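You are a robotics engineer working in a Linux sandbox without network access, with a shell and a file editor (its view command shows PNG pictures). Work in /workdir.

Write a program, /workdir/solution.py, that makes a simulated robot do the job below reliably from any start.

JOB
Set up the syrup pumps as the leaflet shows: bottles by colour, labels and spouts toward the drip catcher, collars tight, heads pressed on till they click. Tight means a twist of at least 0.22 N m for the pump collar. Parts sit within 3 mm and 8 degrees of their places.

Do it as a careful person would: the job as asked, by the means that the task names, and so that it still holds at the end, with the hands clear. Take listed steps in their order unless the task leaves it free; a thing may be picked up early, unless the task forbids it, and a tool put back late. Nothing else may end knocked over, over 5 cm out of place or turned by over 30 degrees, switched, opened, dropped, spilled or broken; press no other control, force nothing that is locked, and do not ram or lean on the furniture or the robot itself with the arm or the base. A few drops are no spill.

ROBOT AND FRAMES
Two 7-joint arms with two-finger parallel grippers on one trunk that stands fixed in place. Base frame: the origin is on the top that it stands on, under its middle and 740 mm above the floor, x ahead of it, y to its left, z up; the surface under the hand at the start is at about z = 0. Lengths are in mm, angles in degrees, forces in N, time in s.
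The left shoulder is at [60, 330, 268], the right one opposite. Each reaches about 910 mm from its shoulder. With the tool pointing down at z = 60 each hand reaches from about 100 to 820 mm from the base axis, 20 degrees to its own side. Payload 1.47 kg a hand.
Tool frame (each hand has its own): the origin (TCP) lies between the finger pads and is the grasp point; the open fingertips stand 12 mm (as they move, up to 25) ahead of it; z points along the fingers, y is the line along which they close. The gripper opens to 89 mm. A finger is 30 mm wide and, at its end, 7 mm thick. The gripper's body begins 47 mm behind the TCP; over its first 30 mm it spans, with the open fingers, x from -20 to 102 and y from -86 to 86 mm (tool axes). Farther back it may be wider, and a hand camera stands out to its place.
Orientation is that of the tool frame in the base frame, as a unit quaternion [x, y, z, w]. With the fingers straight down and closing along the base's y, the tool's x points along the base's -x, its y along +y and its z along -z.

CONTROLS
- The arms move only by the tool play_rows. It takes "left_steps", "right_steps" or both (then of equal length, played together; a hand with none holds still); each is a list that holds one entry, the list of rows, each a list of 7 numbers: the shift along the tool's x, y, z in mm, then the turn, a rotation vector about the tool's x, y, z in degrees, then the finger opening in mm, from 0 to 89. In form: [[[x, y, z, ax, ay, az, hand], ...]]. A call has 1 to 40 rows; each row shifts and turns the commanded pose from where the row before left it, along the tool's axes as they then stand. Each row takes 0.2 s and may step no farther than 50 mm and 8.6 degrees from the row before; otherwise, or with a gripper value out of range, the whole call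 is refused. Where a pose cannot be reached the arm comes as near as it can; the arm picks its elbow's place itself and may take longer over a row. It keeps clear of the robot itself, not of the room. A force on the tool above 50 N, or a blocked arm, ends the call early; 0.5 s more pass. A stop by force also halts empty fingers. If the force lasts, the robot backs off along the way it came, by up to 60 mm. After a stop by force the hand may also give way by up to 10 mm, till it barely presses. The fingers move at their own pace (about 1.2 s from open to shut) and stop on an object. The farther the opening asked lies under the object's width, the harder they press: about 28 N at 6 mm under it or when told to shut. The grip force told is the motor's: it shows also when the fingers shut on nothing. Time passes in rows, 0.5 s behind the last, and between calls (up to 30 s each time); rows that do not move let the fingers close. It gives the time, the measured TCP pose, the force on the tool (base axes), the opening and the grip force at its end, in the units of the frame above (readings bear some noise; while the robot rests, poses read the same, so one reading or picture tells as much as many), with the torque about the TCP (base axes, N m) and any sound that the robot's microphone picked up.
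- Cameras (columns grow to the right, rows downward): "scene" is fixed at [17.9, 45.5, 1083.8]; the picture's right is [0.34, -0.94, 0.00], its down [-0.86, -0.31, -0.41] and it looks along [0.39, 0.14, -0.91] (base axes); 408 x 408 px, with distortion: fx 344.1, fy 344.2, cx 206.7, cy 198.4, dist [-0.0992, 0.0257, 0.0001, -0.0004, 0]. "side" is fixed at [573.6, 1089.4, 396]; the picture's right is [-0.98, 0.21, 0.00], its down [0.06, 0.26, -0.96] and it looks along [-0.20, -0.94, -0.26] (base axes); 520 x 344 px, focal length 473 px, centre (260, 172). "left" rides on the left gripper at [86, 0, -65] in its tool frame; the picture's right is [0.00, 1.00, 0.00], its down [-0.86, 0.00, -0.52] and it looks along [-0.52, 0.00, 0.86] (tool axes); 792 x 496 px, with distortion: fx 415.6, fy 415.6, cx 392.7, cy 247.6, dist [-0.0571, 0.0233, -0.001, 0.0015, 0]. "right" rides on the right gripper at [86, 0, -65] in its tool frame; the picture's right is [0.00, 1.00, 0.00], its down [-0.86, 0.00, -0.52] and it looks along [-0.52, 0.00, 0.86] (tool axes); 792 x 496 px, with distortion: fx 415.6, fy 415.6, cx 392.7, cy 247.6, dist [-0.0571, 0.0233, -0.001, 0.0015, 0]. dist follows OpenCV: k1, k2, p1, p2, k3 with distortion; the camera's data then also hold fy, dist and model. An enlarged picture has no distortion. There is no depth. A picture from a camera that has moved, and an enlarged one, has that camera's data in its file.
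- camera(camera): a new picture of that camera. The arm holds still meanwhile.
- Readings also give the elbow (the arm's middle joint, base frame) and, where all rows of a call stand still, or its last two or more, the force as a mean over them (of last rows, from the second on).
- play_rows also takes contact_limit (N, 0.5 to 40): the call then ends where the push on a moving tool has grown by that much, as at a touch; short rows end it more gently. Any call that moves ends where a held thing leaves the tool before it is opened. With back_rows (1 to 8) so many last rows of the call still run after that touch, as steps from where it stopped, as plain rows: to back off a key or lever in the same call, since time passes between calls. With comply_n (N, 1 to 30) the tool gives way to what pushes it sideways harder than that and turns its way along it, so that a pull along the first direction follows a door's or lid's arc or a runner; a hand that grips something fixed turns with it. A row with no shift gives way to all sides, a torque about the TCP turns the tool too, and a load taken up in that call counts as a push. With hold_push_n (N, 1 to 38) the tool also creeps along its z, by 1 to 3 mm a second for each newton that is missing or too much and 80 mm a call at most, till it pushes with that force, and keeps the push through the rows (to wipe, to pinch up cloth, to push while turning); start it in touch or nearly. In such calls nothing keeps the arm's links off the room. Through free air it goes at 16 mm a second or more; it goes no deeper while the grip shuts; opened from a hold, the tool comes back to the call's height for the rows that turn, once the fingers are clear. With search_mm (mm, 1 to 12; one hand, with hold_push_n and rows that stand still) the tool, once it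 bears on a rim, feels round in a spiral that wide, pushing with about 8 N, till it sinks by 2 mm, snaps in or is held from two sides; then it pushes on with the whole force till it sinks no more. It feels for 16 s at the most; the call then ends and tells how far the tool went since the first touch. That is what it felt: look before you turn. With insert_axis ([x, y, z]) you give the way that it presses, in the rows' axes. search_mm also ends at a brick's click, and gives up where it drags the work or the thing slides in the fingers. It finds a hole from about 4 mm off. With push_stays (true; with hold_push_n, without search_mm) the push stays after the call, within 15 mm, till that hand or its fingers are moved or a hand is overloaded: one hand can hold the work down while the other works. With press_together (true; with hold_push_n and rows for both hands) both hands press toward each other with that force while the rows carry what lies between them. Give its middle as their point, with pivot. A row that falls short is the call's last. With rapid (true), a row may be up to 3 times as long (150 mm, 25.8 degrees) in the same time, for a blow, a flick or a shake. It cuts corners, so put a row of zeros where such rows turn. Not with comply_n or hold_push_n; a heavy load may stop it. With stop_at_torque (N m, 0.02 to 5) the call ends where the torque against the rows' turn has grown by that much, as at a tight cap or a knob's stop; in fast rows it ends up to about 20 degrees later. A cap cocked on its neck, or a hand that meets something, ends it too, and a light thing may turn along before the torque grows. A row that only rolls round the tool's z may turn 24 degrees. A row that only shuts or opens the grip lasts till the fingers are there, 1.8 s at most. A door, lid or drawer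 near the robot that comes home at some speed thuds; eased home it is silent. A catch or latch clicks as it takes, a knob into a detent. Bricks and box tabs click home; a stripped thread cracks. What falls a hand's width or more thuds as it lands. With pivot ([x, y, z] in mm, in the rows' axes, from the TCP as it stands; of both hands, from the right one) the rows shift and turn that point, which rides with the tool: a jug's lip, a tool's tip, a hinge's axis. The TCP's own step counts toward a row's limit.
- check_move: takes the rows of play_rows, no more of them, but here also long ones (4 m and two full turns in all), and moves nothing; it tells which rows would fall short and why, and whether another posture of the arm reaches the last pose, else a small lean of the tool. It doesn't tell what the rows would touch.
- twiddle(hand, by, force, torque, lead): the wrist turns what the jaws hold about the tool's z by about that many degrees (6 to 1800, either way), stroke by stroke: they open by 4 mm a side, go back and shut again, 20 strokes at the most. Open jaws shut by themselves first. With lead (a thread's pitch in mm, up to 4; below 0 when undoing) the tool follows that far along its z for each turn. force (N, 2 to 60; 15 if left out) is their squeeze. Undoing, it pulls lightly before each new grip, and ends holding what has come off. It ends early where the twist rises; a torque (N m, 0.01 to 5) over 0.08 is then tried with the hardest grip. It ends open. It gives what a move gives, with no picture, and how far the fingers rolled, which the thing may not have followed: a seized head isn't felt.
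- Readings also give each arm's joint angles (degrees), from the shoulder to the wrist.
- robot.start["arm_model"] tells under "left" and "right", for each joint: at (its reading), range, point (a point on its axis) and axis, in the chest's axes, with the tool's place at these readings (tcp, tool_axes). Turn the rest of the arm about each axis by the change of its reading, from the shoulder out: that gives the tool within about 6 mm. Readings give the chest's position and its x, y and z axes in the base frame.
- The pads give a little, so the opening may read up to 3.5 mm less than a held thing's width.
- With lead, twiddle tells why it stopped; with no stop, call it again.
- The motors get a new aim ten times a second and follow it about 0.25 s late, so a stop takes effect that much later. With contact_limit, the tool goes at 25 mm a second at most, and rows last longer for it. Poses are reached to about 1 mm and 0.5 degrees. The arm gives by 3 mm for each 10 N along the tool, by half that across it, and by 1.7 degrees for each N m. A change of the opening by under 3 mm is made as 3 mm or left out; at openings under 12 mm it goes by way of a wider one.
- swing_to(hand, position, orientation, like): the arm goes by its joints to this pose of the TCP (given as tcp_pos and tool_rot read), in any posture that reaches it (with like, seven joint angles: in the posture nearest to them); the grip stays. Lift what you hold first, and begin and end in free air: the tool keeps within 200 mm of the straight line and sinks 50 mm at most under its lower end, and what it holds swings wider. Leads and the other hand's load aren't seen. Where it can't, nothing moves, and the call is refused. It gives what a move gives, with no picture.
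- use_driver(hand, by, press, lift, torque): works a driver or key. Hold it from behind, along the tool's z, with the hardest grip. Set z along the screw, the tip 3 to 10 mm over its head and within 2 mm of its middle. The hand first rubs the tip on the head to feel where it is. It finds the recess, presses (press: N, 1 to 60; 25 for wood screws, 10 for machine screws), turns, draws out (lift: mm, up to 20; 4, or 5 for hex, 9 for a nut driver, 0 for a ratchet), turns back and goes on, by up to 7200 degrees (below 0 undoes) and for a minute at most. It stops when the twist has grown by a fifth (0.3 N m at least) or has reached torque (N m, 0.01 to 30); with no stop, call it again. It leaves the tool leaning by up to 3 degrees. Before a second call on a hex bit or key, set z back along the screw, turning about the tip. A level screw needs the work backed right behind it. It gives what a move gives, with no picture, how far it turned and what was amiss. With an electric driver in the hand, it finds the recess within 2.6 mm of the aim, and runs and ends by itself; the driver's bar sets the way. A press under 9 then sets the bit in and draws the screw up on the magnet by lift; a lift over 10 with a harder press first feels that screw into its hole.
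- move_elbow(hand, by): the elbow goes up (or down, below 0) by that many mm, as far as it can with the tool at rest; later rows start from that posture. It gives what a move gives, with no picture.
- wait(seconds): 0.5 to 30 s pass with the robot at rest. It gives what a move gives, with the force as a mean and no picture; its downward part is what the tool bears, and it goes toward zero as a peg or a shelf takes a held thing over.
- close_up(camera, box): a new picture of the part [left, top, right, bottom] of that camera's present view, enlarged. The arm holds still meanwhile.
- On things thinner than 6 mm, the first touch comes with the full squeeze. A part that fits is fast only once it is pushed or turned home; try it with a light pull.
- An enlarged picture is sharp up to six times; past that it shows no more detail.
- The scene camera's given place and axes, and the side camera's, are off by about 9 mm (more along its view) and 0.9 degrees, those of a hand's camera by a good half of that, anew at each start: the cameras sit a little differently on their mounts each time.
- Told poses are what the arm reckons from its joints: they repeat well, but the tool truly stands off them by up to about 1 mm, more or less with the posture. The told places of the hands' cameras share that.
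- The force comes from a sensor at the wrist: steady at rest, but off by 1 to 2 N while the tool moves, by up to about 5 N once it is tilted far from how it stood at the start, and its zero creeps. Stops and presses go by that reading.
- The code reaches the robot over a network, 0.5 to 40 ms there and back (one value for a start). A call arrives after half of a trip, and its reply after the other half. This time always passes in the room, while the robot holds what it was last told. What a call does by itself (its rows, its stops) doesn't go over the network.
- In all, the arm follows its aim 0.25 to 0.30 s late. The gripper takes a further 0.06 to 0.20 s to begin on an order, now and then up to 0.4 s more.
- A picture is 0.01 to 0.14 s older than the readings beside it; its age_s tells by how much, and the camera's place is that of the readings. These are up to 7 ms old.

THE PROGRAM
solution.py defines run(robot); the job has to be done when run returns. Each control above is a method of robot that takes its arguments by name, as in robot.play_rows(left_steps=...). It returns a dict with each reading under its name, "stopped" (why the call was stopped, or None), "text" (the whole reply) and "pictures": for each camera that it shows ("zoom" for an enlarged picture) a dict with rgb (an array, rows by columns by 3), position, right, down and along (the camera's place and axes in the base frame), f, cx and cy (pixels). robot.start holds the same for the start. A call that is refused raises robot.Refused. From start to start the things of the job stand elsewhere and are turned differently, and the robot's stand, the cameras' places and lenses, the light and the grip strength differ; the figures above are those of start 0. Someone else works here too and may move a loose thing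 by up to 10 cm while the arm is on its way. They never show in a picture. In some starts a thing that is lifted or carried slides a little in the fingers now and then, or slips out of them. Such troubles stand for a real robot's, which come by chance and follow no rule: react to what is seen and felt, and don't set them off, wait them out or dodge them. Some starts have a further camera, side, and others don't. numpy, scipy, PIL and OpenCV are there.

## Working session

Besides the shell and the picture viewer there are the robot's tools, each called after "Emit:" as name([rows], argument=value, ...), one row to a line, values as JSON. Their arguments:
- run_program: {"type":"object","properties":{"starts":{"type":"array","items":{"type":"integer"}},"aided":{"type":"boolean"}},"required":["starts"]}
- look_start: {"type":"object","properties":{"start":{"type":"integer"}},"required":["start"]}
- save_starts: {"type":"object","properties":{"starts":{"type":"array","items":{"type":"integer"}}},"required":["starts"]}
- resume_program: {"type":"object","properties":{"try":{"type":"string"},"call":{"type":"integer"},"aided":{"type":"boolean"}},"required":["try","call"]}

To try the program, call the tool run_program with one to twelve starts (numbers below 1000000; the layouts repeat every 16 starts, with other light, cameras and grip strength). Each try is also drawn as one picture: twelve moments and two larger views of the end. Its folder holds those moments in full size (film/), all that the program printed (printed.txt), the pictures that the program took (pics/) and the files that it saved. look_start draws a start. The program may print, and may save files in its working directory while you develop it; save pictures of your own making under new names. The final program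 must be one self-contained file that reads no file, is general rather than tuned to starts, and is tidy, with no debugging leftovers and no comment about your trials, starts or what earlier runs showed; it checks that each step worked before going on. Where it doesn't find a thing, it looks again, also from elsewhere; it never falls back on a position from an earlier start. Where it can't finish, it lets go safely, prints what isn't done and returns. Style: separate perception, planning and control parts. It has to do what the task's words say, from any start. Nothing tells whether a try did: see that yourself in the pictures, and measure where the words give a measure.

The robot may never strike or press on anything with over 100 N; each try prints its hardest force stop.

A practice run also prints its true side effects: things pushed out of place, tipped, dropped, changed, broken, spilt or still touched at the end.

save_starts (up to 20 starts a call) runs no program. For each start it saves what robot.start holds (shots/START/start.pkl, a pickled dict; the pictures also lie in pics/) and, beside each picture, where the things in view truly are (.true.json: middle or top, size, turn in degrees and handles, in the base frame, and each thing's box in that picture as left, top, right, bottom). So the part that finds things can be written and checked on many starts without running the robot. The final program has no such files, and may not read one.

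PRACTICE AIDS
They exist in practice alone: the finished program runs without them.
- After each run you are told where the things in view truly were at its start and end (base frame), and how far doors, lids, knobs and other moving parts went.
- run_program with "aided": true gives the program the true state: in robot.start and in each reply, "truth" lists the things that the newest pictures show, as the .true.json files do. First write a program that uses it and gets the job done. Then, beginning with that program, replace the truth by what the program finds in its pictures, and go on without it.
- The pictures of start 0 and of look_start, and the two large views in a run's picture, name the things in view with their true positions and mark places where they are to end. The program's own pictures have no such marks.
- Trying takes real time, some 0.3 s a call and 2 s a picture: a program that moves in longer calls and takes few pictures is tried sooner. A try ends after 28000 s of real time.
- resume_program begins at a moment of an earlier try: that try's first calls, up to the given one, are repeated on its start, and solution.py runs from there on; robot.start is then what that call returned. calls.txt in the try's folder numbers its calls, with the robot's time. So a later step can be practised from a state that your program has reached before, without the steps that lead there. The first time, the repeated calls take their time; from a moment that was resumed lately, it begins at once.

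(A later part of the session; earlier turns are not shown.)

```bash
cd /workdir; cat src/a_geometry.py src/b_models.py src/d_chart.py
```

```text
"""Sets up the syrup station as its leaflet shows.

The parts of this file: geometry, models of the things, perception, planning,
control, and the job itself. Lengths are in mm, angles in degrees, forces in N.
A pose is a 4 x 4 matrix.
"""
import collections
import contextlib
import itertools
from dataclasses import dataclass, field, replace
from functools import cache, cached_property

import cv2
import numpy as np
from scipy import ndimage
from scipy.optimize import least_squares
from scipy.spatial.transform import Rotation
from scipy.stats import qmc


# =============================================================================
# Geometry
# =============================================================================

UP = np.array([0.0, 0.0, 1.0])
inverse = np.linalg.inv
length = np.linalg.norm


def unit(vectors):
    vectors = np.asarray(vectors, float)
    return vectors / np.maximum(length(vectors, axis=-1, keepdims=True), 1e-9)


def twist(x=0.0, y=0.0, z=0.0, about_x=0.0, about_y=0.0, about_z=0.0):
    """The pose of a shift and a rotation vector."""
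    pose = np.eye(4)
    pose[:3, :3] = cv2.Rodrigues(np.radians([about_x, about_y, about_z], dtype=float))[0]
    pose[:3, 3] = x, y, z
    return pose


def untwist(pose):
    """The shift and the rotation vector of a pose."""
    return np.r_[pose[:3, 3], Rotation.from_matrix(pose[:3, :3]).as_rotvec(degrees=True)]


def upright(x, y, z=0.0, yaw=0.0):
    return twist(x, y, z, about_z=yaw)


def raised(pose, by):
    return twist(z=by) @ pose


def mapped(pose, points):
    return np.asarray(points, float) @ pose[:3, :3].T + pose[:3, 3]


def heading(vector):
    return np.degrees(np.arctan2(vector[1], vector[0]))


def direction(yaw):
    return np.array([np.cos(np.radians(yaw)), np.sin(np.radians(yaw)), 0.0])


def yaw_of(pose):
    return heading(pose[:3, 0])


def tilt_of(pose):
    return np.degrees(np.arccos(np.clip(pose[2, 2], -1.0, 1.0)))


def wrapped(angle, period=360.0):
    return (angle + period / 2) % period - period / 2


def apart(first, second):
    """The level distance between two poses."""
    return length(first[:2, 3] - second[:2, 3])


def lattice(*axes):
    """All combinations of the values on the axes, one to a row."""
    return np.stack(np.meshgrid(*axes, indexing="ij"), -1).reshape(-1, len(axes)).astype(float)


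def spaced(low, high, step):
    return np.linspace(low, high, int(np.ceil(abs(high - low) / step)) + 1)


# =============================================================================
# Models of the things
# =============================================================================
# An edge sample is a row of seven numbers: a point, the direction across the
# edge toward its outside, and a sign: 1 if the outside is the brighter side,
# -1 if it is the darker one, 0 if it may be either.

def samples(points, outward, sign):
    points = np.atleast_2d(points)
    return np.c_[points, np.broadcast_to(outward, points.shape), np.full(len(points), sign)]


def between(start, end, step):
    count = max(1, int(length(np.subtract(end, start)) / step))
    return np.asarray(start) + np.outer((np.arange(count) + 0.5) / count, np.subtract(end, start))


def spokes(count):
    angles = np.arange(count) * 2 * np.pi / count
    return np.c_[np.cos(angles), np.sin(angles), np.zeros(count)]


class Line:
    """A straight edge that shows on a surface."""

    def __init__(self, start, end, outward, sign=0, step=6.0):
        self.points, self.sign = between(start, end, step), sign
        self.outward = np.asarray(outward, float)
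        self.along = unit(np.subtract(end, start))

    def edges(self, eye):
        across = unit(np.cross(self.along, eye - self.points))
        return samples(self.points, across * np.sign(across @ self.outward)[:, None], self.sign)


class Ring:
    """A level circle that shows on a surface."""

    def __init__(self, radius, z, sign=0, count=36):
        self.outward, self.sign = spokes(count), sign
        self.points = self.outward * radius + UP * z

    def edges(self, eye):
        across = unit(np.cross(np.cross(UP, self.outward), eye - self.points))
        side = np.sign(np.sum(across * self.outward, axis=1))
        return samples(self.points, across * side[:, None], self.sign)


def frame(xs, ys, z, sign=0, step=6.0):
    """The four lines of a level rectangle: low y, high y, low x, high x."""
    lines = [Line((xs[0] + 2, y, z), (xs[1] - 2, y, z), (0, out, 0), sign, step)
             for y, out in zip(ys, (-1, 1))]
    return lines + [Line((x, ys[0] + 2, z), (x, ys[1] - 2, z), (out, 0, 0), sign, min(step, 5.0))
                    for x, out in zip(xs, (-1, 1))]


class Block:
    """A box with rounded edges."""

    def __init__(self, xs, ys, zs, bevel=0.0, sign=0, step=4.0):
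        low, high = np.array([xs, ys, zs], float).T
        self.middle, self.half = (low + high) / 2, (high - low) / 2 - bevel
        self.bevel, self.sign, self.step = bevel, sign, step

    def distance(self, points):
        over = np.abs(points - self.middle) - self.half
        return length(np.maximum(over, 0), axis=-1) + np.minimum(over.max(-1), 0) - self.bevel

    def surface(self, step):
        axes = [spaced(-half, half, step) for half in self.half + 0.7 * self.bevel]
        points = lattice(*axes)
        return points[(np.abs(points) >= np.abs(points).max(0) - 1e-6).any(1)] + self.middle

    def edges(self, eye):
        """The outline as seen from the eye."""
        found = [np.zeros((0, 7))]
        for axis, first, second in itertools.product(range(3), (-1, 1), (-1, 1)):
            along, one, other = np.roll(np.eye(3), -axis, axis=0) * [[1], [first], [second]]
            middle = self.middle + (one + other) * self.half
            points = between(middle - along * self.half, middle + along * self.half, self.step)
            sight = eye - middle
            if (sight @ one > 0) != (sight @ other > 0):
                across = unit(np.cross(along, sight))
                across *= np.sign(across @ (one + other))
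                found.append(samples(points + across * self.bevel, across, self.sign))
        return np.vstack(found)


class Lathe:
    """A solid of revolution about z. Its profile lists (radius, z) from the bottom up."""

    def __init__(self, profile, sign=0, step=2.0):
        self.profile = np.array([(0, profile[0][1]), *profile, (0, profile[-1][1])], float)
        self.sign, self.step = sign, step
        self.sides = np.diff(self.profile, axis=0)
        self.normals = unit(self.sides[:, ::-1] * [1, -1])

    def distance(self, points):
        radius, z = length(points[..., :2], axis=-1), points[..., 2]
        offset = np.stack([radius, z], -1)[..., None, :] - self.profile[:-1]
        share = np.clip(np.sum(offset * self.sides, -1) / np.sum(self.sides ** 2, -1), 0, 1)
        gap = length(offset - share[..., None] * self.sides, axis=-1).min(-1)
        inside = radius < np.interp(z, self.profile[:, 1], self.profile[:, 0], left=0, right=0)
        return np.where(inside, -gap, gap)

    def surface(self, step):
        corners = self.profile[1:-1]
        rings = [*corners, *(point for pair in itertools.pairwise(corners)
                             if length(pair[1] - pair[0]) > step for point in between(*pair, step))]
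        return np.vstack([spokes(max(6, int(7 * radius / step))) * radius + UP * z for radius, z in rings])

    def edges(self, eye):
        """The outline as seen from the eye: parts of the rims, and lines down the sides."""
        found = [np.zeros((0, 7))]
        for (radius, z), below, above in zip(self.profile[1:-1], self.normals, self.normals[1:]):
            if below[0] * above[1] - below[1] * above[0] <= 0:
                continue
            rim = Ring(radius, z, count=max(16, int(6.3 * radius / self.step)))
            sight = eye - rim.points
            faces = [rim.outward * normal[0] + UP * normal[1] for normal in (below, above)]
            turned = (np.sum(faces[0] * sight, 1) > 0) != (np.sum(faces[1] * sight, 1) > 0)
            across = unit(np.cross(np.cross(UP, rim.outward), sight))
            across *= np.sign(np.sum(across * (faces[0] + faces[1]), 1))[:, None]
            found.append(samples(rim.points, across, self.sign)[turned])
        for start, end, normal in zip(self.profile, self.profile[1:], self.normals):
            if end[1] - start[1] < 1.5 * self.step:
                continue
            cosine = (start[0] - normal[1] / normal[0] * (eye[2] - start[1])) / max(length(eye[:2]), 1e-6)
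            if abs(cosine) < 1:
                for side in (-1, 1):
                    spoke = direction(heading(eye) + side * np.degrees(np.arccos(cosine)))
                    points = between(spoke * start[0] + UP * start[1], spoke * end[0] + UP * end[1], self.step)
                    found.append(samples(points, spoke * normal[0] + UP * normal[1], self.sign))
        return np.vstack(found)


class Posed:
    """A solid or a shape, set at a pose within another shape."""

    def __init__(self, inner, pose):
        self.inner, self.pose, self.back = inner, pose, inverse(pose)

    def distance(self, points):
        return self.inner.distance(mapped(self.back, points))

    def surface(self, step):
        return mapped(self.pose, self.inner.surface(step))

    def edges(self, eye):
        edges = self.inner.edges(mapped(self.back, eye))
        return np.c_[mapped(self.pose, edges[:, :3]), edges[:, 3:6] @ self.pose[:3, :3].T, edges[:, 6]]


class Shape:
    """Solids that take up room, and the edges by which the whole is known in a picture."""

    def __init__(self, solids, marks=(), outlined=True):
        self.solids = list(solids)
        self.features = list(marks) + (self.solids if outlined else [])
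        self.hulls = [solid.surface(12.0) for solid in self.solids]
        self.points = np.vstack(self.hulls)
        self.middle = (self.points.min(0) + self.points.max(0)) / 2
        self.radius = length(self.points - self.middle, axis=1).max()
        self.height = self.points[:, 2].max()

    def distance(self, points):
        return np.min([solid.distance(points) for solid in self.solids], axis=0)

    def surface(self, step):
        return np.vstack([solid.surface(step) for solid in self.solids])

    def edges(self, eye):
        return np.vstack([feature.edges(eye) for feature in self.features])


@dataclass(eq=False)
class Thing:
    """A shape at a pose. The parts stand on z = 0 of their own frame and face toward its -y."""
    name: str
    shape: Shape
    pose: np.ndarray
    colour: str = ""
    label_turns: tuple = (0,)       # a bottle's label may face -y after any of these turns of its frame

    def at(self, pose):
        return replace(self, pose=pose)

    def distance(self, points):
        return self.shape.distance(mapped(inverse(self.pose), points))

    @property
    def middle(self):
        return mapped(self.pose, self.shape.middle)

    @property
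    def points(self):
        return mapped(self.pose, self.shape.points)

    @property
    def standing(self):
        return tilt_of(self.pose) < 15


def joined(name, things):
    """The things as one, at the pose of the first."""
    back = inverse(things[0].pose)
    return Thing(name, Shape([Posed(thing.shape, back @ thing.pose) for thing in things]), things[0].pose)


POCKETS_X, POCKET_Y, POCKET_HALF, POCKET_FLOOR, CADDY_TOP = (-85.0, 0.0, 85.0), 32.5, 25.5, 10.0, 34.0
TRAY_Y, TRAY_FLOOR, TRAY_RIM = -37.5, 8.0, 14.0
LEAFLET_COLOURS = ("red", "green", "orange")

CADDY = Shape(
    [Block((-130, 130), (-72.5, -2.5), (0, TRAY_RIM)), Block((-130, 130), (-2.5, 72.5), (0, CADDY_TOP))],
    [line for x in POCKETS_X for line in frame((x - POCKET_HALF, x + POCKET_HALF),
                                               (POCKET_Y - POCKET_HALF, POCKET_Y + POCKET_HALF), CADDY_TOP, 1, 5.0)]
    + frame((-110.5, 110.5), (TRAY_Y - 25.5, TRAY_Y + 25.5), TRAY_RIM, 1, 9.0)
    + frame((-130, 130), (-2.5, 72.5), CADDY_TOP, 0, 10.0)
    + frame((-130, 130), (-72.5, -2.5), TRAY_RIM, 0, 10.0)[::2]
    + frame((-130, 130), (-72.5, -2.5), TRAY_RIM, 0, 10.0)[3:],
    outlined=False)

SLOT_PITCH, CATCHER_TOP = 210 / 26, 16.6
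SLOTS_X = (np.arange(26) - 12.5) * SLOT_PITCH
CATCHER_PAN = Block((-110, 110), (-25, 25), (0, CATCHER_TOP), 1.0, step=8.0)
CATCHER_GRID = frame((-105, 105), (-20, 20), CATCHER_TOP, 0, 8.0)
CATCHER = Shape(
    [CATCHER_PAN],
    CATCHER_GRID
    + [Line((x + side * 1.6, -13, CATCHER_TOP), (x + side * 1.6, 13, CATCHER_TOP), (side, 0, 0), 1, 12.0)
       for x in SLOTS_X for side in (-1, 1)]
    + [Line((x - 1, side * 15.2, CATCHER_TOP), (x + 1, side * 15.2, CATCHER_TOP), (0, side, 0), 1)
       for x in SLOTS_X for side in (-1, 1)],
    outlined=False)

SHOULDER_Z, NECK_Z = 105.0, 128.0
BOTTLE = Shape([Block((-24.6, 24.6), (-24.6, 24.6), (0, SHOULDER_Z), 3.1),
                Lathe([(14, SHOULDER_Z), (14, NECK_Z - 0.6)])], [Ring(10.35, NECK_Z - 0.6, 1)])

FLANGE_Z, RACK_TOP = 111.0, 128.0
BODY = Shape([Lathe([(3.05, 0), (3.05, 75.5), (9.65, 76.5), (9.65, FLANGE_Z), (13.5, FLANGE_Z), (13.5, 114.4),
                     (7.6, 114.4), (7.6, 127.6), (5.6, 128), (5.6, 161.5), (3.8, 163)])], [Ring(3.8, 163, count=16)])

COLLAR = Shape([Lathe([(18.5, 0), (18.5, 19.3), (18.2, 19.6)], sign=1)],
               [Ring(8.35, 19.6, 1), Ring(18.2, 19.6), Ring(15.0, 0, 1, 60)])

SPRING = Shape([Lathe([(10.3, 2), (10.3, 22.9)], step=1.5)])

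HEAD = Shape([Lathe([(12.05, 0), (12.05, 20), (16, 20), (16, 25.3), (14, 27.5)], sign=1),
              Block((-4.4, 4.4), (-56.7, -12), (18.1, 24.5), 1.0, sign=1, step=2.5),
              Posed(Lathe([(3, 11.5), (3, 18.1)], sign=1), twist(y=-52))],
             [Ring(14, 27.5), Ring(5.7, 0, 1, 18)])

RACK_X = (-65.0, 0.0, 65.0)
RACK = Shape([Block((-112, 112), (-42, 42), (0, 10)), Block((-112, 112), (-22, 22), (0, RACK_TOP))],
             frame((-112, 112), (-22, 22), RACK_TOP), outlined=False)

LEAFLET_SLANT = twist(z=5, about_x=60)
LEAFLET = Shape([Posed(Block((-210, 210), (0, 300), (-4, 0)), LEAFLET_SLANT), Block((-210, 210), (0, 150), (0, 4)),
                 Block((-210, 210), (146, 156), (0, 260))],
                [Posed(line, LEAFLET_SLANT) for line in np.delete(frame((-210, 210), (0, 300), 0, -1), 1)],
                outlined=False)

WALL = Shape([Block((-900, 900), (190, 214), (0, 900))])

JAR = Shape([Lathe([(50, 0), (50, 200)], step=6.0)])

PARTS = {"catcher": CATCHER, "bottle": BOTTLE, "body": BODY, "collar": COLLAR, "spring": SPRING, "head": HEAD}


def resting(shape, tipped, rolled=0.0):
    """The shape's pose on a level after it has turned about its own axis and then tipped over toward x."""
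    turn = twist(about_y=tipped) @ twist(about_z=rolled)
    sunk = shape.distance(-1e6 * turn[2:3, :3])[0] - 1e6 if tipped else 0.0
    return twist(*-mapped(turn, shape.middle)[:2], -sunk) @ turn


def fingertips_ahead(opening):
    """How far the fingertips stand ahead of the TCP."""
    return float(np.interp(opening, [0, 21, 37, 56, 72, 89], [24, 24, 23.2, 20.8, 17, 11.5]))


def finger_solids(opening):
    """The fingers with their links, in the tool's frame."""
    tip, inner = fingertips_ahead(opening), opening / 2
    link_y, link_z = np.interp(opening, [10, 56, 89], [57, 77, 87]), np.interp(opening, [10, 56, 89], [-42, -55, -67])
    pieces = [((-15, 15), (inner, inner + 7), (tip - 40, tip)),
              ((-11, 11), (inner + 7, inner + 13), (tip - 40, tip - 9)),
              ((-18, 18), (inner + 3, inner + 19), (tip - 52, tip - 36)),
              ((-15, 15), (inner + 10, link_y - 14), (link_z - 10, (link_z + tip - 38) / 2 + 6)),
              ((-15, 15), (link_y - 20, link_y), (link_z - 22, link_z + 10))]
    return [Block(xs, sorted(side * np.array(ys)), zs) for xs, ys, zs in pieces for side in (-1, 1)]


OPEN_FINGERS = Shape(
    finger_solids(88.8)[:2],
    [Line(np.multiply(start, (1, side, 1)), np.multiply(end, (1, side, 1)), np.multiply(outward, (1, side, 1)), 1, step)
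     for start, end, outward, step in (((14.5, 47.4, 11.15), (14.5, 50.6, 11.15), (0, 0, 1), 0.3),
                                       ((11, 44.6, 10.8), (-11, 44.6, 10.8), (0, -1, 0), 2.0),
                                       ((-15, 44.8, 7.5), (-15, 44.8, 0.5), (0, -1, 0), 1.0),
                                       ((15, 52.05, 9.5), (15, 52.05, 2.5), (0, 1, 0), 1.0)) for side in (-1, 1)],
    outlined=False)

PALM = [Block((-21, 21), (-52, 52), (-80, -47)), Block((-38, 38), (-52, 52), (-150, -80), 8.0),
        Block((-56, -30), (-18, 18), (-121, -80)), Lathe([(48, -300), (48, -150)])]
CAMERA_MOUNT = [Block((66, 104), (-17, 17), (-86, -47)), Block((38, 80), (-7, 7), (-135, -86))]
WRIST_ROOM = Lathe([(48, -305), (118, -275), (118, -222), (48, -190)])

POST = Shape([Lathe([(50, 0), (50, 45)]), Lathe([(38, 45), (38, 90)]), Block((-108, 75), (-27, 27), (88, 112), 3.0)])
MAST = Shape([Block((-17, 17), (-17, 17), (0, 700), 8.0)])
ARM_FOOT = Shape([Lathe([(65, 0), (65, 12)]), Lathe([(50, 12), (50, 330)])])
KEPT_FROM_OWN_FOOT = Shape([Lathe([(62, 0), (62, 330)])])
KEPT_FROM_OTHER_ARM = Shape([Lathe([(62, 0), (62, 90), (105, 105), (105, 200), (120, 210), (120, 420), (90, 600)])])


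# =============================================================================
# Perception: searching the table
# =============================================================================

TABLE_LOW, TABLE_HIGH = np.array([-180.0, -500.0]), np.array([1130.0, 820.0])
CLUTTER_STEP = 2.0


class Chart:
    """The table seen from above: a level grid on which pictures are laid. Columns run along x, rows along y."""

    def __init__(self, views, step, left_out=(), low=TABLE_LOW, high=TABLE_HIGH):
        self.views, self.step, self.left_out, self.low = views, step, left_out, np.asarray(low, float)
        self.size = tuple(int(count) for count in (np.asarray(high) - low) / step)

    def places(self, cells):
        """The level places of cells given as (column, row)."""
        return self.low + np.asarray(cells, float) * self.step

    def layers(self, z):
        """Each view laid on the level z, and the cells that it shows."""
        to_world = np.array([[self.step, 0, self.low[0]], [0, self.step, self.low[1]], [0, 0, z], [0, 0, 1]])
        for view in self.views:
            tones, free = view.straightened(self.left_out)
            warp = view.matrix @ inverse(view.pose)[:3] @ to_world
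            blur = 0.4 * self.step * view.focal[0] / (view.eye[2] - z)
            laid = [cv2.warpPerspective(image, warp, self.size, flags=cv2.INTER_LINEAR | cv2.WARP_INVERSE_MAP)
                    for image in (cv2.GaussianBlur(tones, None, blur), free)]
            yield laid[0], cv2.erode(laid[1], np.ones((5, 5), np.uint8))

    def mean(self, z, measure):
        """The mean over the views of a measure of each layer; it counts less where few views show the cell."""
        total, count = 0.0, 0.3
        for tones, shown in self.layers(z):
            total, count = total + measure(tones) * shown, count + shown.astype(np.float32)
        return total / count

    def search(self, outline, z, yaws, most):
        """The poses, best first, at which edges on the level z run like those of the outline."""
        field = self.mean(z, edge_directions)
        best, turns = np.full(field.shape, -1.0, np.float32), np.zeros(field.shape)
        half = int(length(outline[:, :2], axis=1).max() / self.step) + 4
        for yaw in yaws:
            points, normals = (outline[:, first:first + 3] @ twist(about_z=yaw)[:3, :3].T for first in (0, 3))
            kernel = np.zeros((2 * half + 1,) * 2, complex)
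            columns, rows = np.rint(points[:, :2] / self.step + half).astype(int).T
            np.add.at(kernel, (rows, columns), (normals[:, 0] + 1j * normals[:, 1]) ** 2 / len(points))
            score = sum(cv2.filter2D(part(field).astype(np.float32), -1, ndimage.gaussian_filter(part(kernel), 0.6))
                        for part in (np.real, np.imag))
            turns[score > best] = yaw
            best = np.maximum(best, score)
        rows, columns = np.nonzero((best == ndimage.maximum_filter(best, int(30 / self.step))) & (best > 0.12))
        order = np.argsort(-best[rows, columns])[:most]
        return [upright(*self.places((column, row)), 0, turns[row, column])
                for row, column in zip(rows[order], columns[order])]


def edge_directions(tones):
    """Complex numbers with twice the angle of each edge's normal; their size is near 1 on a clear edge."""
    slopes = cv2.Scharr(tones, -1, 1, 0, scale=1 / 16) + 1j * cv2.Scharr(tones, -1, 0, 1, scale=1 / 16)
    return np.mean(slopes ** 2, axis=2) / (np.mean(np.abs(slopes) ** 2, axis=2) + 9.0 ** 2)


def top_outline(shape, z):
    """The edge samples that lie about on the level z, as seen from above."""
    edges = shape.edges(UP * 5000)
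    edges = edges[np.abs(edges[:, 2] - z) < 4]
    edges[:, 3:6] = unit(edges[:, 3:6] * [1, 1, 0])
    return edges


def clutter(views, things):
    """A chart of how dense the edges lie just above the table, with these things left out."""
    return Chart(views, CLUTTER_STEP, things).mean(10.0, lambda tones: np.abs(edge_directions(tones)))


def new_patches(now, before):
    """The patches of the table that have become cluttered, the clearest first: each as its clearness and its points."""
    growth = ndimage.gaussian_filter(np.maximum(now - ndimage.maximum_filter(before, 5), 0), 4)
    labels, count = ndimage.label(growth > np.maximum(0.13, 0.35 * ndimage.maximum_filter(growth, 31)))
    patches = [(growth[labels == label].max(), TABLE_LOW + CLUTTER_STEP * np.argwhere(labels == label)[:, ::-1])
               for label in range(1, count + 1)]
    return sorted(patches, key=lambda patch: -patch[0])


class EdgeMap:
    """A view's edges, coarse enough to try a thing at very many places near a point."""

    def __init__(self, view, point):
        self.view, self.shrink = view, min(1.0, 1.3 * length(view.eye - point) / view.focal[0])
        small = cv2.resize(view.tones, None, fx=self.shrink, fy=self.shrink, interpolation=cv2.INTER_AREA)
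        self.field = np.pad(ndimage.gaussian_filter(edge_directions(small), 1.2).astype(np.complex64), 1)

    def scores(self, thing, shifts):
        """For each shift of the thing, the sum of how well its edge samples lie on edges; and their number."""
        outline = Outline(self.view, thing)
        moves = self.view.project(thing.middle + shifts) - self.view.project(thing.middle)
        columns, rows = (np.clip(((outline.pixels[:, axis] + moves[:, axis, None]) * self.shrink + 1.2).astype(int),
                                 0, size - 1) for axis, size in enumerate(self.field.shape[::-1]))
        return (self.field[rows, columns] @ (outline.normals @ [1, -1j]) ** 2).real, len(outline)
```

```bash
cd /workdir; cat src/c_vision.py; cat dev.py | head -60; cat x/p2.py x/p3.py
```

```text
# =============================================================================
# Perception: pictures, and fitting a model's edges to them
# =============================================================================

def camera_pose(picture):
    axes = np.c_[picture["right"], picture["down"], picture["along"]]
    pose = np.eye(4)
    pose[:3, :3], pose[:3, 3] = Rotation.from_matrix(axes).as_matrix(), picture["position"]
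    return pose


@dataclass(eq=False)
class Mount:
    """How a camera truly sits, as a correction to its told pose."""
    error: np.ndarray = field(default_factory=lambda: np.zeros(6))

    @property
    def known(self):
        return self.error.any()


class View:
    """A picture with its camera, and the things known to stand in its way."""

    def __init__(self, picture, mount, in_the_way=()):
        self.rgb, self.told, self.mount = picture["rgb"], camera_pose(picture), mount
        self.in_the_way = list(in_the_way)
        self.focal = np.array([picture["f"], picture.get("fy", picture["f"])])
        self.centre = np.array([picture["cx"], picture["cy"]])
        self.dist = np.array(picture.get("dist", np.zeros(5)), float)
        self.size = np.array(self.rgb.shape[1::-1])

    @property
    def pose(self):
        return self.told @ twist(*self.mount.error)

    @property
    def eye(self):
        return self.pose[:3, 3]

    @property
    def matrix(self):
        return np.array([[self.focal[0], 0, self.centre[0]], [0, self.focal[1], self.centre[1]], [0, 0, 1]])

    @cached_property
    def tones(self):
        """The picture on a scale on which its grain is about the same in dark and light."""
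        return 16 * np.sqrt(self.rgb.astype(np.float32) + 6)

    def uncovered(self, things, margin):
        """A mask of the pixels that lie farther than the margin from these things."""
        free = np.ones(self.rgb.shape[:2], np.uint8)
        for thing in things:
            for hull in thing.shape.hulls:
                points = mapped(thing.pose, hull)
                points = points[mapped(inverse(self.pose), points)[:, 2] > 20]
                if len(points):
                    cv2.fillConvexPoly(free, cv2.convexHull(self.project(points).astype(np.int32)), 0)
        return cv2.erode(free, np.ones((2 * margin + 1,) * 2, np.uint8))

    def straightened(self, things):
        """The tones without the lens's distortion, and a mask of what neither the hand nor these things cover."""
        free = self.uncovered(self.in_the_way, 12) & self.uncovered(things, 2)
        return [cv2.undistort(image, self.matrix, self.dist) for image in (self.tones, free)]

    def project(self, points):
        local = mapped(inverse(self.pose), points)
        x, y = np.moveaxis(np.clip(local[..., :2] / np.maximum(local[..., 2:], 1e-3), -3, 3), -1, 0)
        k1, k2, p1, p2, k3 = self.dist
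        square = x * x + y * y
        gain = 1 + square * (k1 + square * (k2 + square * k3))
        bent = [x * gain + 2 * p1 * x * y + p2 * (square + 2 * x * x),
                y * gain + 2 * p2 * x * y + p1 * (square + 2 * y * y)]
        return np.stack(bent, -1) * self.focal + self.centre

    def rays(self, pixels):
        flat = cv2.undistortPoints(np.asarray(pixels, float).reshape(-1, 1, 2), self.matrix, self.dist)[:, 0]
        return np.c_[flat, np.ones(len(flat))] @ self.pose[:3, :3].T

    def on_level(self, pixels, z):
        rays = self.rays(pixels)
        return self.eye + rays * (z - self.eye[2]) / np.minimum(rays[:, 2:], -1e-3)

    def holds(self, pixels, margin=3):
        return ((pixels > margin) & (pixels < self.size - 1 - margin)).all(-1)

    def sees(self, points, things=()):
        """Which of the points are in the picture and hidden by none of the things."""
        seen = self.holds(self.project(points))
        for thing in (*things, *self.in_the_way):
            seen[seen] = ~hidden_by(thing, points[seen], self.eye)
        return seen


def hidden_by(thing, points, eye):
    """Follows the lines of sight from the points to the eye; tells which run into the thing."""
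    to_local = inverse(thing.pose)
    points, eye = mapped(to_local, points), mapped(to_local, eye)
    ways, ends = unit(eye - points), length(eye - points, axis=1)
    nearest = np.sum((thing.shape.middle - points) * ways, axis=1)
    miss = length(points + ways * nearest[:, None] - thing.shape.middle, axis=1)
    gone, ends = np.maximum(nearest - thing.shape.radius, 0.0), np.minimum(ends, nearest + thing.shape.radius)
    hidden = np.zeros(len(points), bool)
    going = np.flatnonzero((miss < thing.shape.radius + 2) & (gone < ends))
    while len(going):
        gap = thing.shape.distance(points[going] + ways[going] * gone[going, None])
        hidden[going] = gap < -0.3
        gone[going] += np.maximum(gap, 1.5)
        going = going[~hidden[going] & (gone[going] < ends[going])]
    return hidden


def read_pixels(image, pixels):
    """The image's values at pixel places of any array shape."""
    flat = pixels.reshape(-1, 2).astype(np.float32)
    padded = np.zeros((-(-len(flat) // 1024) * 1024 + 1024, 2), np.float32)
    padded[:len(flat)] = flat
    values = cv2.remap(image, padded.reshape(-1, 1024, 2), None, cv2.INTER_LINEAR, borderMode=cv2.BORDER_REPLICATE)
    return values.reshape(-1, *image.shape[2:])[:len(flat)].reshape(*pixels.shape[:-1], *image.shape[2:])


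class Outline:
    """The visible edge samples of a thing in one view, and what the picture shows across them."""

    def __init__(self, view, thing, others=()):
        edges = thing.shape.edges(mapped(inverse(thing.pose), view.eye))
        edges = edges[view.sees(mapped(thing.pose, edges[:, :3]), [thing, *others])]
        self.view, self.local, self.signs = view, edges[:, :3], edges[:, 6]
        points, outward = mapped(thing.pose, self.local), edges[:, 3:6] @ thing.pose[:3, :3].T
        self.pixels = view.project(points)
        along = unit(view.project(points + 0.1 * unit(np.cross(outward, view.eye - points))) - self.pixels)
        across = (view.project(points + 0.1 * outward) - self.pixels) * 10
        self.normals = unit(across - along * np.sum(across * along, 1, keepdims=True))
        self.scale = view.focal[0] / length(view.eye - thing.middle)

    def __len__(self):
        return len(self.local)

    def offsets(self, pose):
        """How far the samples move across their edges, in pixels, if the thing is at this pose."""
        return np.sum((self.view.project(mapped(pose, self.local)) - self.pixels) * self.normals, axis=1)

    def profiles(self, reach):
        """Offsets out to the reach, and how clear an edge (0 to 1) each sample has at each."""
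        step = max(0.5, reach / 80)
        blur = max(1.0, step, min(0.2 * self.scale, 1.6)) / step
        count, spare = int(np.ceil(reach / step)), int(5 * blur)
        offsets = np.arange(-count - spare, count + spare + 1) * step
        along = self.normals[:, ::-1] * [1, -1] * np.clip(0.35 * self.scale, 0.7, 2.0)
        pixels = (self.pixels[:, None, None] + offsets[:, None, None] * self.normals[:, None, None]
                  + np.arange(-2, 3)[:, None] * along[:, None, None])
        tones = read_pixels(self.view.tones, pixels).mean(2)
        slope = ndimage.gaussian_filter1d(tones, blur, axis=1, order=1) * blur * 2.5
        contrast = np.sqrt(np.mean(slope ** 2, axis=2))
        contrast *= slope.sum(2) * self.signs[:, None] >= 0
        contrast = np.maximum(contrast - 0.7 * ndimage.gaussian_filter1d(contrast, 4 * blur, axis=1), 0)
        clear = contrast / (contrast + 6) * self.view.holds(pixels[:, :, 2], 1)
        return offsets[spare:-spare], clear[:, spare:-spare]

    def nearest_edges(self, reach):
        """For each sample, the offset of the clearest edge within the reach, and how clear it is."""
        offsets, clear = self.profiles(reach + 1)
        peaks = (clear[:, 1:-1] >= clear[:, :-2]) & (clear[:, 1:-1] > clear[:, 2:])
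        liking = peaks * clear[:, 1:-1] * (1 - 0.35 * (offsets[1:-1] / (reach + 1)) ** 2)
        rows, best = np.arange(len(self)), liking.argmax(1) + 1
        before, here, after = (clear[rows, best + side] / (1 - clear[rows, best + side]) for side in (-1, 0, 1))
        part = 0.5 * (before - after) / np.minimum(before - 2 * here + after, -1e-6)
        found = liking.max(1) > 0
        return np.where(found, offsets[best] + part * (offsets[1] - offsets[0]), 0), clear[rows, best] * found


@dataclass
class Match:
    """Where a thing was found, the share of its edge samples that show there, and their number."""
    pose: np.ndarray
    share: float
    count: int

    def good(self, share=0.55, count=20):
        return self.share >= share and self.count >= count


SCATTER = 2 * qmc.Sobol(6, seed=0).random(8192) - 1
CLEAR_EDGE = 0.3


class Fitter:
    """Moves a thing in the axes of a frame till its edges lie on those in the views."""

    def __init__(self, thing, views, others=(), axes=None):
        self.thing, self.views, self.others = thing, views, [other for other in others if other is not thing]
        self.axes = thing.pose if axes is None else axes
        self.held = inverse(self.axes) @ thing.pose
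        self.change = np.zeros(6)

    def pose(self, change):
        return self.axes @ twist(*change) @ self.held

    def outlines(self):
        moved = self.thing.at(self.pose(self.change))
        return [outline for view in self.views if len(outline := Outline(view, moved, self.others))]

    def slopes(self, outline):
        return np.stack([outline.offsets(self.pose(self.change + 0.1 * axis)) * 10 for axis in np.eye(6)], 1)

    def search(self, spread):
        """Jumps to the best of many changes scattered within the spread."""
        free = np.count_nonzero(spread)
        count = {1: 128, 2: 1024, 3: 4096}.get(free, 8192)
        changes = np.zeros((count, 6))
        changes[1:, spread > 0] = SCATTER[1:count, :free] * spread[spread > 0]
        scores = -0.01 * np.sum((changes / np.maximum(spread, 1e-6)) ** 2, axis=1)
        for outline in self.outlines():
            moves = (self.slopes(outline) @ changes.T).astype(np.float32)
            offsets, clear = outline.profiles(np.abs(moves).max() + 1)
            step = offsets[1] - offsets[0]
            gap = 1.7 * moves.std() / count ** (1 / free) / step
            clear = ndimage.maximum_filter1d(clear, 2 * int(0.7 * gap) + 1, axis=1)
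            clear = ndimage.gaussian_filter1d(clear, max(0.5 * gap, 0.5), axis=1)
            scores += np.take_along_axis(clear, np.rint((moves - offsets[0]) / step).astype(int), 1).sum(0)
        self.change = self.change + changes[scores.argmax()]

    def settle(self, slack, reach):
        """One robust least-squares step toward the nearest edges; slack is how far each axis may be off."""
        slopes, misses, weights = [np.zeros((0, 6))], [np.zeros(0)], [np.zeros(0)]
        for outline in self.outlines():
            within = max(1.5, reach * outline.scale)
            offsets, clear = outline.nearest_edges(within)
            slopes.append(self.slopes(outline) / within)
            misses.append(offsets / within)
            weights.append(clear * (clear > CLEAR_EDGE / 2))
        slopes, misses, weights = np.vstack(slopes), np.concatenate(misses), np.concatenate(weights)
        stiffness, step = 1 / np.maximum(slack, 1e-4) ** 2, np.zeros(6)
        for _ in range(8):
            trust = weights / (1 + ((misses - slopes @ step) / 0.35) ** 2)
            step = np.linalg.solve(slopes.T * trust @ slopes + np.diag(stiffness),
                                   slopes.T * trust @ misses - stiffness * self.change)
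        self.change = self.change + step

    def match(self):
        shown = [np.zeros(0, bool)]
        for outline in self.outlines():
            within = max(1.2, 0.5 * outline.scale)
            offsets, clear = outline.nearest_edges(within)
            shown.append((clear > CLEAR_EDGE) & (np.abs(offsets) < within))
        shown = np.concatenate(shown)
        return Match(self.pose(self.change), float(shown.sum() / max(len(shown), 1)), len(shown))


def fit(thing, views, spread, slack=(0,) * 6, others=(), axes=None):
    """Finds the thing within the spread (three shifts, three turns) of its pose; it may also give by the slack."""
    spread, matches = np.array(spread, float), []
    for shares in ((), (1.0, 0.3) if spread[:3].max() < 8 else (1.0, 0.35, 0.12)):
        fitter = Fitter(thing, views, others, axes)
        for share in shares:
            fitter.search(spread * share)
        for reach in (1.0, 0.6, 0.4):
            fitter.settle(np.maximum(spread, slack), reach)
        matches.append(fitter.match())
    return max(matches, key=lambda match: match.share)


def loose_match(thing, views, others):
    """The thing's match at its pose, where each view may be off by as much as the arm errs."""
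    matches = []
    for view in views:
        fitter = Fitter(thing, [view], others, twist(*thing.middle))
        for reach in (1.4, 0.8, 0.5):
            fitter.settle(np.array([1, 1, 1, 0.2, 0.2, 0.2]), reach)
        matches.append(fitter.match())
    count = sum(match.count for match in matches)
    return Match(thing.pose, sum(match.share * match.count for match in matches) / max(count, 1), count)


def calibrate(mount, views, caddy, spread, others=(), close_view=None):
    """Finds the mount's error from several views of the caddy; returns the caddy's match.

    A view of the open fingers, posed in the tool's frame, pins down the camera's place.
    """
    seen_at = [fit(caddy, [view], (spread, spread, spread, 0, 0, spread / 6), (0, 0, 0, 1.5, 1.5, 0), others)
               for view in views]
    pairs = [(view, found.pose) for view, found in zip(views, seen_at) if found.good(0.45, 60)]
    if len(pairs) < 3:
        return Match(caddy.pose, 0.0, 0)
    guess = np.r_[mount.error, caddy.pose[:2, 3], 0.0, yaw_of(caddy.pose)]
    expected = np.array([6, 6, 8, 1, 1, 1, 1e4, 1e4, 1 if close_view else 0.01, 1e4])
    for reach, close_reach in ((1.5, 0), (2.5, 10), (2.0, 4), (1.5, 2)):
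        outlines = [Outline(view, caddy.at(pose), others) for view, pose in pairs]
        edges = [outline.nearest_edges(reach) for outline in outlines]
        if close_view and close_reach:
            fingers = Outline(close_view, Thing("fingers", OPEN_FINGERS, np.eye(4)))
            finger_edges = fingers.nearest_edges(close_reach)

        def misses(values):
            mount.error = values[:6]
            pose = upright(*values[6:])
            found = [(outline.offsets(pose) - offsets) * clear for outline, (offsets, clear) in zip(outlines, edges)]
            if close_view and close_reach:
                found += [(fingers.offsets(np.eye(4)) - finger_edges[0]) * finger_edges[1]] * 12
            return np.concatenate([*found, values / expected])

        guess = least_squares(misses, guess, loss="soft_l1", f_scale=0.3).x
        mount.error = guess[:6]
        pairs = [(view, upright(*guess[6:])) for view, _ in pairs]
    return loose_match(caddy.at(upright(*guess[6:])), [view for view, _ in pairs], others)
"offline helpers: loads the source parts into one namespace"
import glob,pickle,time,sys
def NOTE(*a): print(*[x.round(2) if hasattr(x,'round') else x for x in a])
for f in sorted(glob.glob('/workdir/src/[a-h]_*.py')): exec(compile(open(f).read(),f,'exec'))
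from mont import mont
def L(f): return pickle.load(open(f,'rb'))
def draw(view,things,others=(),gamma=.7):
    im=(255*(view.rgb[...,::-1]/255)**gamma).astype(np.uint8).copy()
    for t in things:
        o=Outline(view,t,[x for x in others if x is not t])
        if not len(o): continue
        off,cl=o.nearest_edges(max(1.2,.5*o.scale))
        for u,c in zip(o.pixels,cl): cv2.circle(im,tuple((u*16).astype(int)),16,(0,255,255) if c>CLEAR_EDGE else (255,0,255),-1,cv2.LINE_AA,4)
    return im
def show(m): return f'{m.pose[:3,3].round(2)} yaw {yaw_of(m.pose):.2f} tilt {tilt_of(m.pose):.2f} share {m.share:.2f} n {m.count}'
def V(f,mount=None):
    p=L(f); p['rgb']=cv2.imdecode(p['png'],1)
    v=View(p,mount or Mount(p['mount']),[Thing('fingers',Shape(finger_solids(p['opening'])),p['tool'])]); v.tool=p['tool']; v.hand=p['hand']; return v
def pics(run,nums,cols=2,scale=1.,gamma=.8):
    d=RUN(run); ims=[]
    for n in nums:
        im=(255*(V(f'{d}/v{n:03d}.pkl').rgb[...,::-1]/255)**gamma).astype(np.uint8).copy(); cv2.putText(im,str(n),(5,28),0,1,(0,255,255),2); ims.append(im)
    mont(ims,'/workdir/v/m.png',cols,scale)

def RUN(run): return glob.glob(f'/workdir/runs/{run:03d}_*')[0] if isinstance(run,int) else f'/workdir/runs/{run[0]:03d}_start{run[1]}'
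def nums(run): return sorted(int(f.split('/v')[-1][:-4]) for f in glob.glob(RUN(run)+'/v*.pkl'))
np.set_printoptions(precision=1,suppress=True,linewidth=200)
def load(st,r=None):
    r=r or (19 if st in (0,2,9,13) else 20)
    run=(r,st); ns=nums(run); d=RUN(run)
    txt=[l for l in open(d+'/log.txt') if 'calibrated' in l][0]; err=np.array(txt.split('[')[1].split(']')[0].split(),float)
    m=Mount(err); return [V(f'{d}/v{n:03d}.pkl',m) for n in ns],L(d+'/truth.pkl')
import sys; sys.path.insert(0,'/workdir')
import dev
from dev import *
SH=dict(caddy=CADDY,catcher=CATCHER,bottle=BOTTLE,body=BODY,collar=COLLAR,spring=SPRING,head=HEAD,rack=RACK,wall=WALL,leaflet=LEAFLET,jar=JAR)
def bench(st):
    B=L(f'v/bench{st}.pkl'); b=Bench()
    b.colours=LEAFLET_COLOURS; b.caddy=Thing('caddy',CADDY,B['caddy']); b.loose=[Thing(n,SH[n],p,c) for n,p,c in B['loose']]; b.fixtures=[Thing(n,SH[n],p) for n,p in B['fix']]
    for t in b.loose:
        tt=sorted([u for u in B['T'] if t.name in u['name']],key=lambda u:length(t.pose[:2,3]-u['centre'][:2]))[0]
        if t.name=='bottle': t.pose=upright(*t.pose[:3,3],tt['yaw'])
    return b
def info(side,t,turn,lean,others,op,up):
    g=grasp_pose(t,turn,lean); w=[g,raised(g,up)]
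    return f'{side[0]} t{turn} l{lean} st {stretch(side,w[0]):.0f}/{stretch(side,w[1]):.0f} roll {roll_of(side,g):.0f} '+' '.join(f'{o.name}{c:.0f}' for o in others if o is not t and (c:=clearance(w,op,[o]))<15)
if __name__=='__main__':
    b=bench(2); c=[t for t in b.loose if t.name=='catcher'][0]; O=b.things(b.caddy)+ROBOT
    print(c.pose[:3,3],b.place_of('catcher',1)[:3,3],yaw_of(b.caddy.pose))
    for side in SIDE_COSTS:
        for turn in (0,180): print(info(side,c,turn,0,O,66,75),'|',info(side,c.at(b.place_of('catcher',1)),turn,0,O,60,60))
    b=bench(6); c=max([t for t in b.loose if t.name=='bottle'],key=lambda t:t.pose[0,3]); O=b.things()+ROBOT; print(c.pose[:3,3],yaw_of(c.pose),c.colour)
    for turn in FACES:
        for lean in (0,12,24,34,-12,-24,-34):
            if stretch('left',grasp_pose(c,turn,lean))<680: print(info('left',c,turn,lean,O,70,75))
"offline: plans for fallen parts. p3.py START KIND N"
import sys; sys.path.insert(0,'/workdir'); sys.path.insert(0,'/workdir/x')
import dev
from dev import *
from p2 import bench
NP=[0]
def note(*a):
    if a[0]=='not possible':
        NP[0]+=1
        if len(sys.argv)>4: print(a[2:])
dev.NOTE=note
dev.HELD=lambda p:f'pick s{slant_of(p.grasp):.0f} r{roll_of(p.side,p.grasp):.0f} rel s{slant_of(p.release):.0f} r{roll_of(p.side,p.release):.0f} {p.pocket}'
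class H:
    def can_follow(s,*a): return True
def use(j,side):
    if side!=j.hand.side: j.hand.side=side; j.hand.aim=home(side)
Job.use=use
rng=np.random.default_rng(int(sys.argv[1]))
for name in sys.argv[2].split(','):
  for k in range(int(sys.argv[3])):
    j=object.__new__(Job); b=j.bench=bench(int(sys.argv[1])); j.hand=H(); j.hand.side='left'; j.hand.aim=SURVEYS[0][-1]; j.mishaps=[]; t0=time.time()
    for n,p in SLOTS:
        if n==name: break
        part=[t for t in b.loose if t.name==n and t.colour in('',b.colours[p])][0]; b.loose.remove(part); b.placed[n,p]=part.at(b.place_of(n,p))
    part=[t for t in b.loose if t.name==name][0]; b.loose.remove(part); rest=FALLEN[name][k%len(FALLEN[name])].rest
    while True:
        u=rng.random(); xy=part.middle[:2]*u+b.caddy.middle[:2]*(1-u)+rng.normal(0,50,2)
        f=part.at(upright(*xy,0,rng.uniform(0,360))@rest)
        if gap(f,b.things()+ROBOT,20)>5: break
    if name=='bottle': f.label_turns=FACES
    b.loose.append(f); out=[]; n0=len(b.placed)
    for _ in range(4):
        try: plan=j.choose(name)
        except Setback: out.append('NONE'); break
        if plan.part is not f: out.append('OTHER'); break
        out.append(f'{plan.side[0]} c{plan.cost:.0f} pick s{slant_of(plan.grasp):.0f} r{roll_of(plan.side,plan.grasp):.0f} rel s{slant_of(plan.release):.0f} r{roll_of(plan.side,plan.release):.0f} '+(f'slot{plan.pocket}' if plan.pocket is not None else f'tilt{tilt_of(plan.place):.0f}')+' |')
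        if plan.pocket is not None: break
        f.pose=plan.place
        if f.standing: break
    print(name,xy.round(),f'tilt{tilt_of(rest):.0f}',*out,f'{time.time()-t0:.0f}s np{NP[0]}',flush=True); NP[0]=0
```

```bash
cd /workdir; grep -n "no clear way" runs/030_start21/log.txt | head -3; n=$(grep -n "no clear way" runs/030_start21/log.txt | head -1 | cut -d: -f1); sed -n "$((n-22)),$((n+6))p" runs/030_start21/log.txt | cut -c1-260
```

```text
585:  v555 SETBACK the right arm has no clear way
593:  v561 SETBACK the right arm has no clear way
601:  v567 SETBACK the right arm has no clear way
 #530 1309s l 40r  at [274.1 149.8 189. ] F[-1.4  1.1 -0.2] T[-0.2  -0.22 -0.02] op 88.4/0.1 J[26, -46, 13, 162, 13, 55, -76] 
 #531 1317s l 39r  at [368.3 586.2 399.1] F[-1.9  1.3 -0.1] T[-0.22 -0.29 -0.03] op 88.4/0.1 J[-35, -14, -4, 103, -1, 90, 1] 
 #533 1325s l 36r  at [-285.   677.6  418.8] F[-2.   1.1 -0.1] T[-0.18 -0.29 -0.02] op 20.5/0.1 J[-88, 8, -53, 79, 7, 96, -5] 
 #535 1328s r 14r  at [ -35.2 -464.8  379.5] F[-0.6  0.  -0.7] T[ 0.01 -0.08  0.  ] op 19.5/0.0 J[-72, -67, -18, 133, -18, 112, -51] 
 #537 1334s r 28r  at [ 166.  -203.7  379.7] F[-0.1  0.  -0.9] T[ 0.01 -0.01  0.  ] op 19.5/0.1 J[23, -61, 10, 134, 10, 106, -109] 
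 #539 1338s r 15r  at [261.2  16.3 399.7] F[-0.5  0.2 -0.6] T[-0.03 -0.08  0.  ] op 19.5/0.1 J[-16, -30, 54, 101, 24, 97, -23] 
 #541 1339s r 3r  at [261.   16.2 399.5] F[-0.5  0.1 -0.6] T[-0.01 -0.07  0.01] op 19.5/0.2 J[-16, -30, 54, 102, 24, 97, -23] 
 #542 1341s r 0r {'swing': 1} at [260.   16.6 399.7] F[-0.7  0.2 -0.6] T[-0.03 -0.09  0.  ] op 19.5/0.0 J[61, -13, -1, 103, 0, 91, 0] 
  v543 plan <spring [ -56. -339.   10.] -59 tilt 90 ax 121> right t-180 l60 [-20.  -0.  20.] pick s30 r152 rel s30 r152 [ 213. -175.   10.] None 81.01
 #545 1351s r 40r  at [ -84.8 -288.4   94.1] F[-0.3  0.   0. ] T[ 0.01 -0.03  0.02] op 37.0/0.1 J[102, -40, 47, 166, 35, 80, -3] 
 #546 1352s r 2r  at [ -78.9 -296.7   76.9] F[-0.4 -0.2 -0.3] T[ 0.02 -0.05  0.04] op 37.0/0.1 J[104, -39, 49, 168, 37, 77, -3] 
 #547 1356s r 14r {'contact_limit': 6} at [ -65.7 -319.9   29.6] F[-0.4  0.   0.1] T[ 0.01 -0.04  0.03] op 37.0/0.1 J[122, -24, 37, 175, 36, 58, 4] 
 #548 1357s r 1r  at [ -65.7 -319.8   29.6] F[-0.3 -0.1  0.1] T[ 0.02 -0.02  0.03] op 16.8/0.0 J[122, -24, 37, 175, 36, 58, 4] 
 #549 1358s r 1r  at [ -65.7 -319.8   29.6] F[-0.3 -0.1 -0.1] T[ 0.02 -0.03  0.03] op 37.0/0.2 J[122, -24, 37, 175, 36, 58, 4] 
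  v549 SETBACK the fingers did not close on the spring
 #550 1359s r 10r  at [ -65.5 -320.    34.9] F[-0.2 -0.1 -0.1] T[ 0.01 -0.02  0.02] op 37.0/0.0 J[122, -26, 36, 175, 36, 60, 4] {'right hand out of reach, approached as far as the arm can': "row 1 (row 1: the arm would meet the robot's body; short by 9.0 mm an
  v551 cannot 23 [ -66. -314.   66.] right hand would fall short: row 1, 2, 3, 4, 5, 6, 7, 8, 9, 10, 11, 12, 13, 14, 15, 16, 17, 18, 19, 20, 21, 22, 23 (row 1: the arm would meet the robot's body; short by 32.0 mm and 2.0 degrees; another posture of the arm re
  v552 cannot 24 [ -65. -320.   56.] right hand would fall short: row 1, 2, 3, 4, 5, 6, 7, 8, 9, 10, 11, 12, 13, 14, 15, 16, 17, 18, 19, 20, 21, 22, 23, 24 (row 1: the arm would meet the robot's body; short by 21.0 mm and 0.0 degrees; another posture of the ar
  v553 cannot 29 [ -66. -320.   75.] right hand would fall short: row 1, 2, 3, 4, 5, 6, 7, 8, 9, 10, 11, 12, 13, 14, 15, 16, 17, 18, 19, 20, 21, 22, 23, 24, 25, 26, 27, 28, 29 (row 1: the arm would meet the robot's body; short by 40.0 mm and 0.0 degrees; anoth
  v554 cannot 29 [ -66. -320.  115.] right hand would fall short: row 1, 2, 3, 4, 5, 6, 7, 8, 9, 10, 11, 12, 13, 14, 15, 16, 17, 18, 19, 20, 21, 22, 23, 24, 25, 26, 27, 28, 29 (row 1: the arm would meet the robot's body; short by 80.0 mm and 0.0 degrees; anoth
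  v555 cannot 31 [ -66. -320.  121.] right hand would fall short: row 1, 2, 3, 4, 5, 6, 7, 8, 9, 10, 11, 12, 13, 14, 15, 16, 17, 18, 19, 20, 21, 22, 23, 24, 25, 26, 27, 28, 29, 30, 31 (row 1: the arm would meet the robot's body; short by 86.0 mm and 0.0 degree
  v555 no route [260.    16.41 400.  ]
  v555 SETBACK the right arm has no clear way
 #556 1363s r 10r  at [ -65.5 -320.    34.9] F[-0.3 -0.1 -0.1] T[ 0.01 -0.03  0.02] op 37.0/0.1 J[122, -26, 36, 175, 35, 60, 4] {'right hand out of reach, approached as far as the arm can': "row 1 (row 1: the arm would meet the robot's body; short by 14.0 mm a
  v557 cannot 23 [ -66. -314.   66.] right hand would fall short: row 1, 2, 3, 4, 5, 6, 7, 8, 9, 10, 11, 12, 13, 14, 15, 16, 17, 18, 19, 20, 21, 22, 23 (row 1: the arm would meet the robot's body; short by 32.0 mm and 2.0 degrees; another posture of the arm re
  v558 cannot 24 [ -65. -320.   56.] right hand would fall short: row 1, 2, 3, 4, 5, 6, 7, 8, 9, 10, 11, 12, 13, 14, 15, 16, 17, 18, 19, 20, 21, 22, 23, 24 (row 1: the arm would meet the robot's body; short by 21.0 mm and 0.0 degrees; another posture of the ar
  v559 cannot 29 [ -66. -320.   75.] right hand would fall short: row 1, 2, 3, 4, 5, 6, 7, 8, 9, 10, 11, 12, 13, 14, 15, 16, 17, 18, 19, 20, 21, 22, 23, 24, 25, 26, 27, 28, 29 (row 1: the arm would meet the robot's body; short by 40.0 mm and 0.0 degrees; anoth
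  v560 cannot 29 [ -66. -320.  115.] right hand would fall short: row 1, 2, 3, 4, 5, 6, 7, 8, 9, 10, 11, 12, 13, 14, 15, 16, 17, 18, 19, 20, 21, 22, 23, 24, 25, 26, 27, 28, 29 (row 1: the arm would meet the robot's body; short by 80.0 mm and 0.0 degrees; anoth
  v561 cannot 31 [ -65. -320.  121.] right hand would fall short: row 1, 2, 3, 4, 5, 6, 7, 8, 9, 10, 11, 12, 13, 14, 15, 16, 17, 18, 19, 20, 21, 22, 23, 24, 25, 26, 27, 28, 29, 30, 31 (row 1: the arm would meet the robot's body; short by 86.0 mm and 0.0 degree
```

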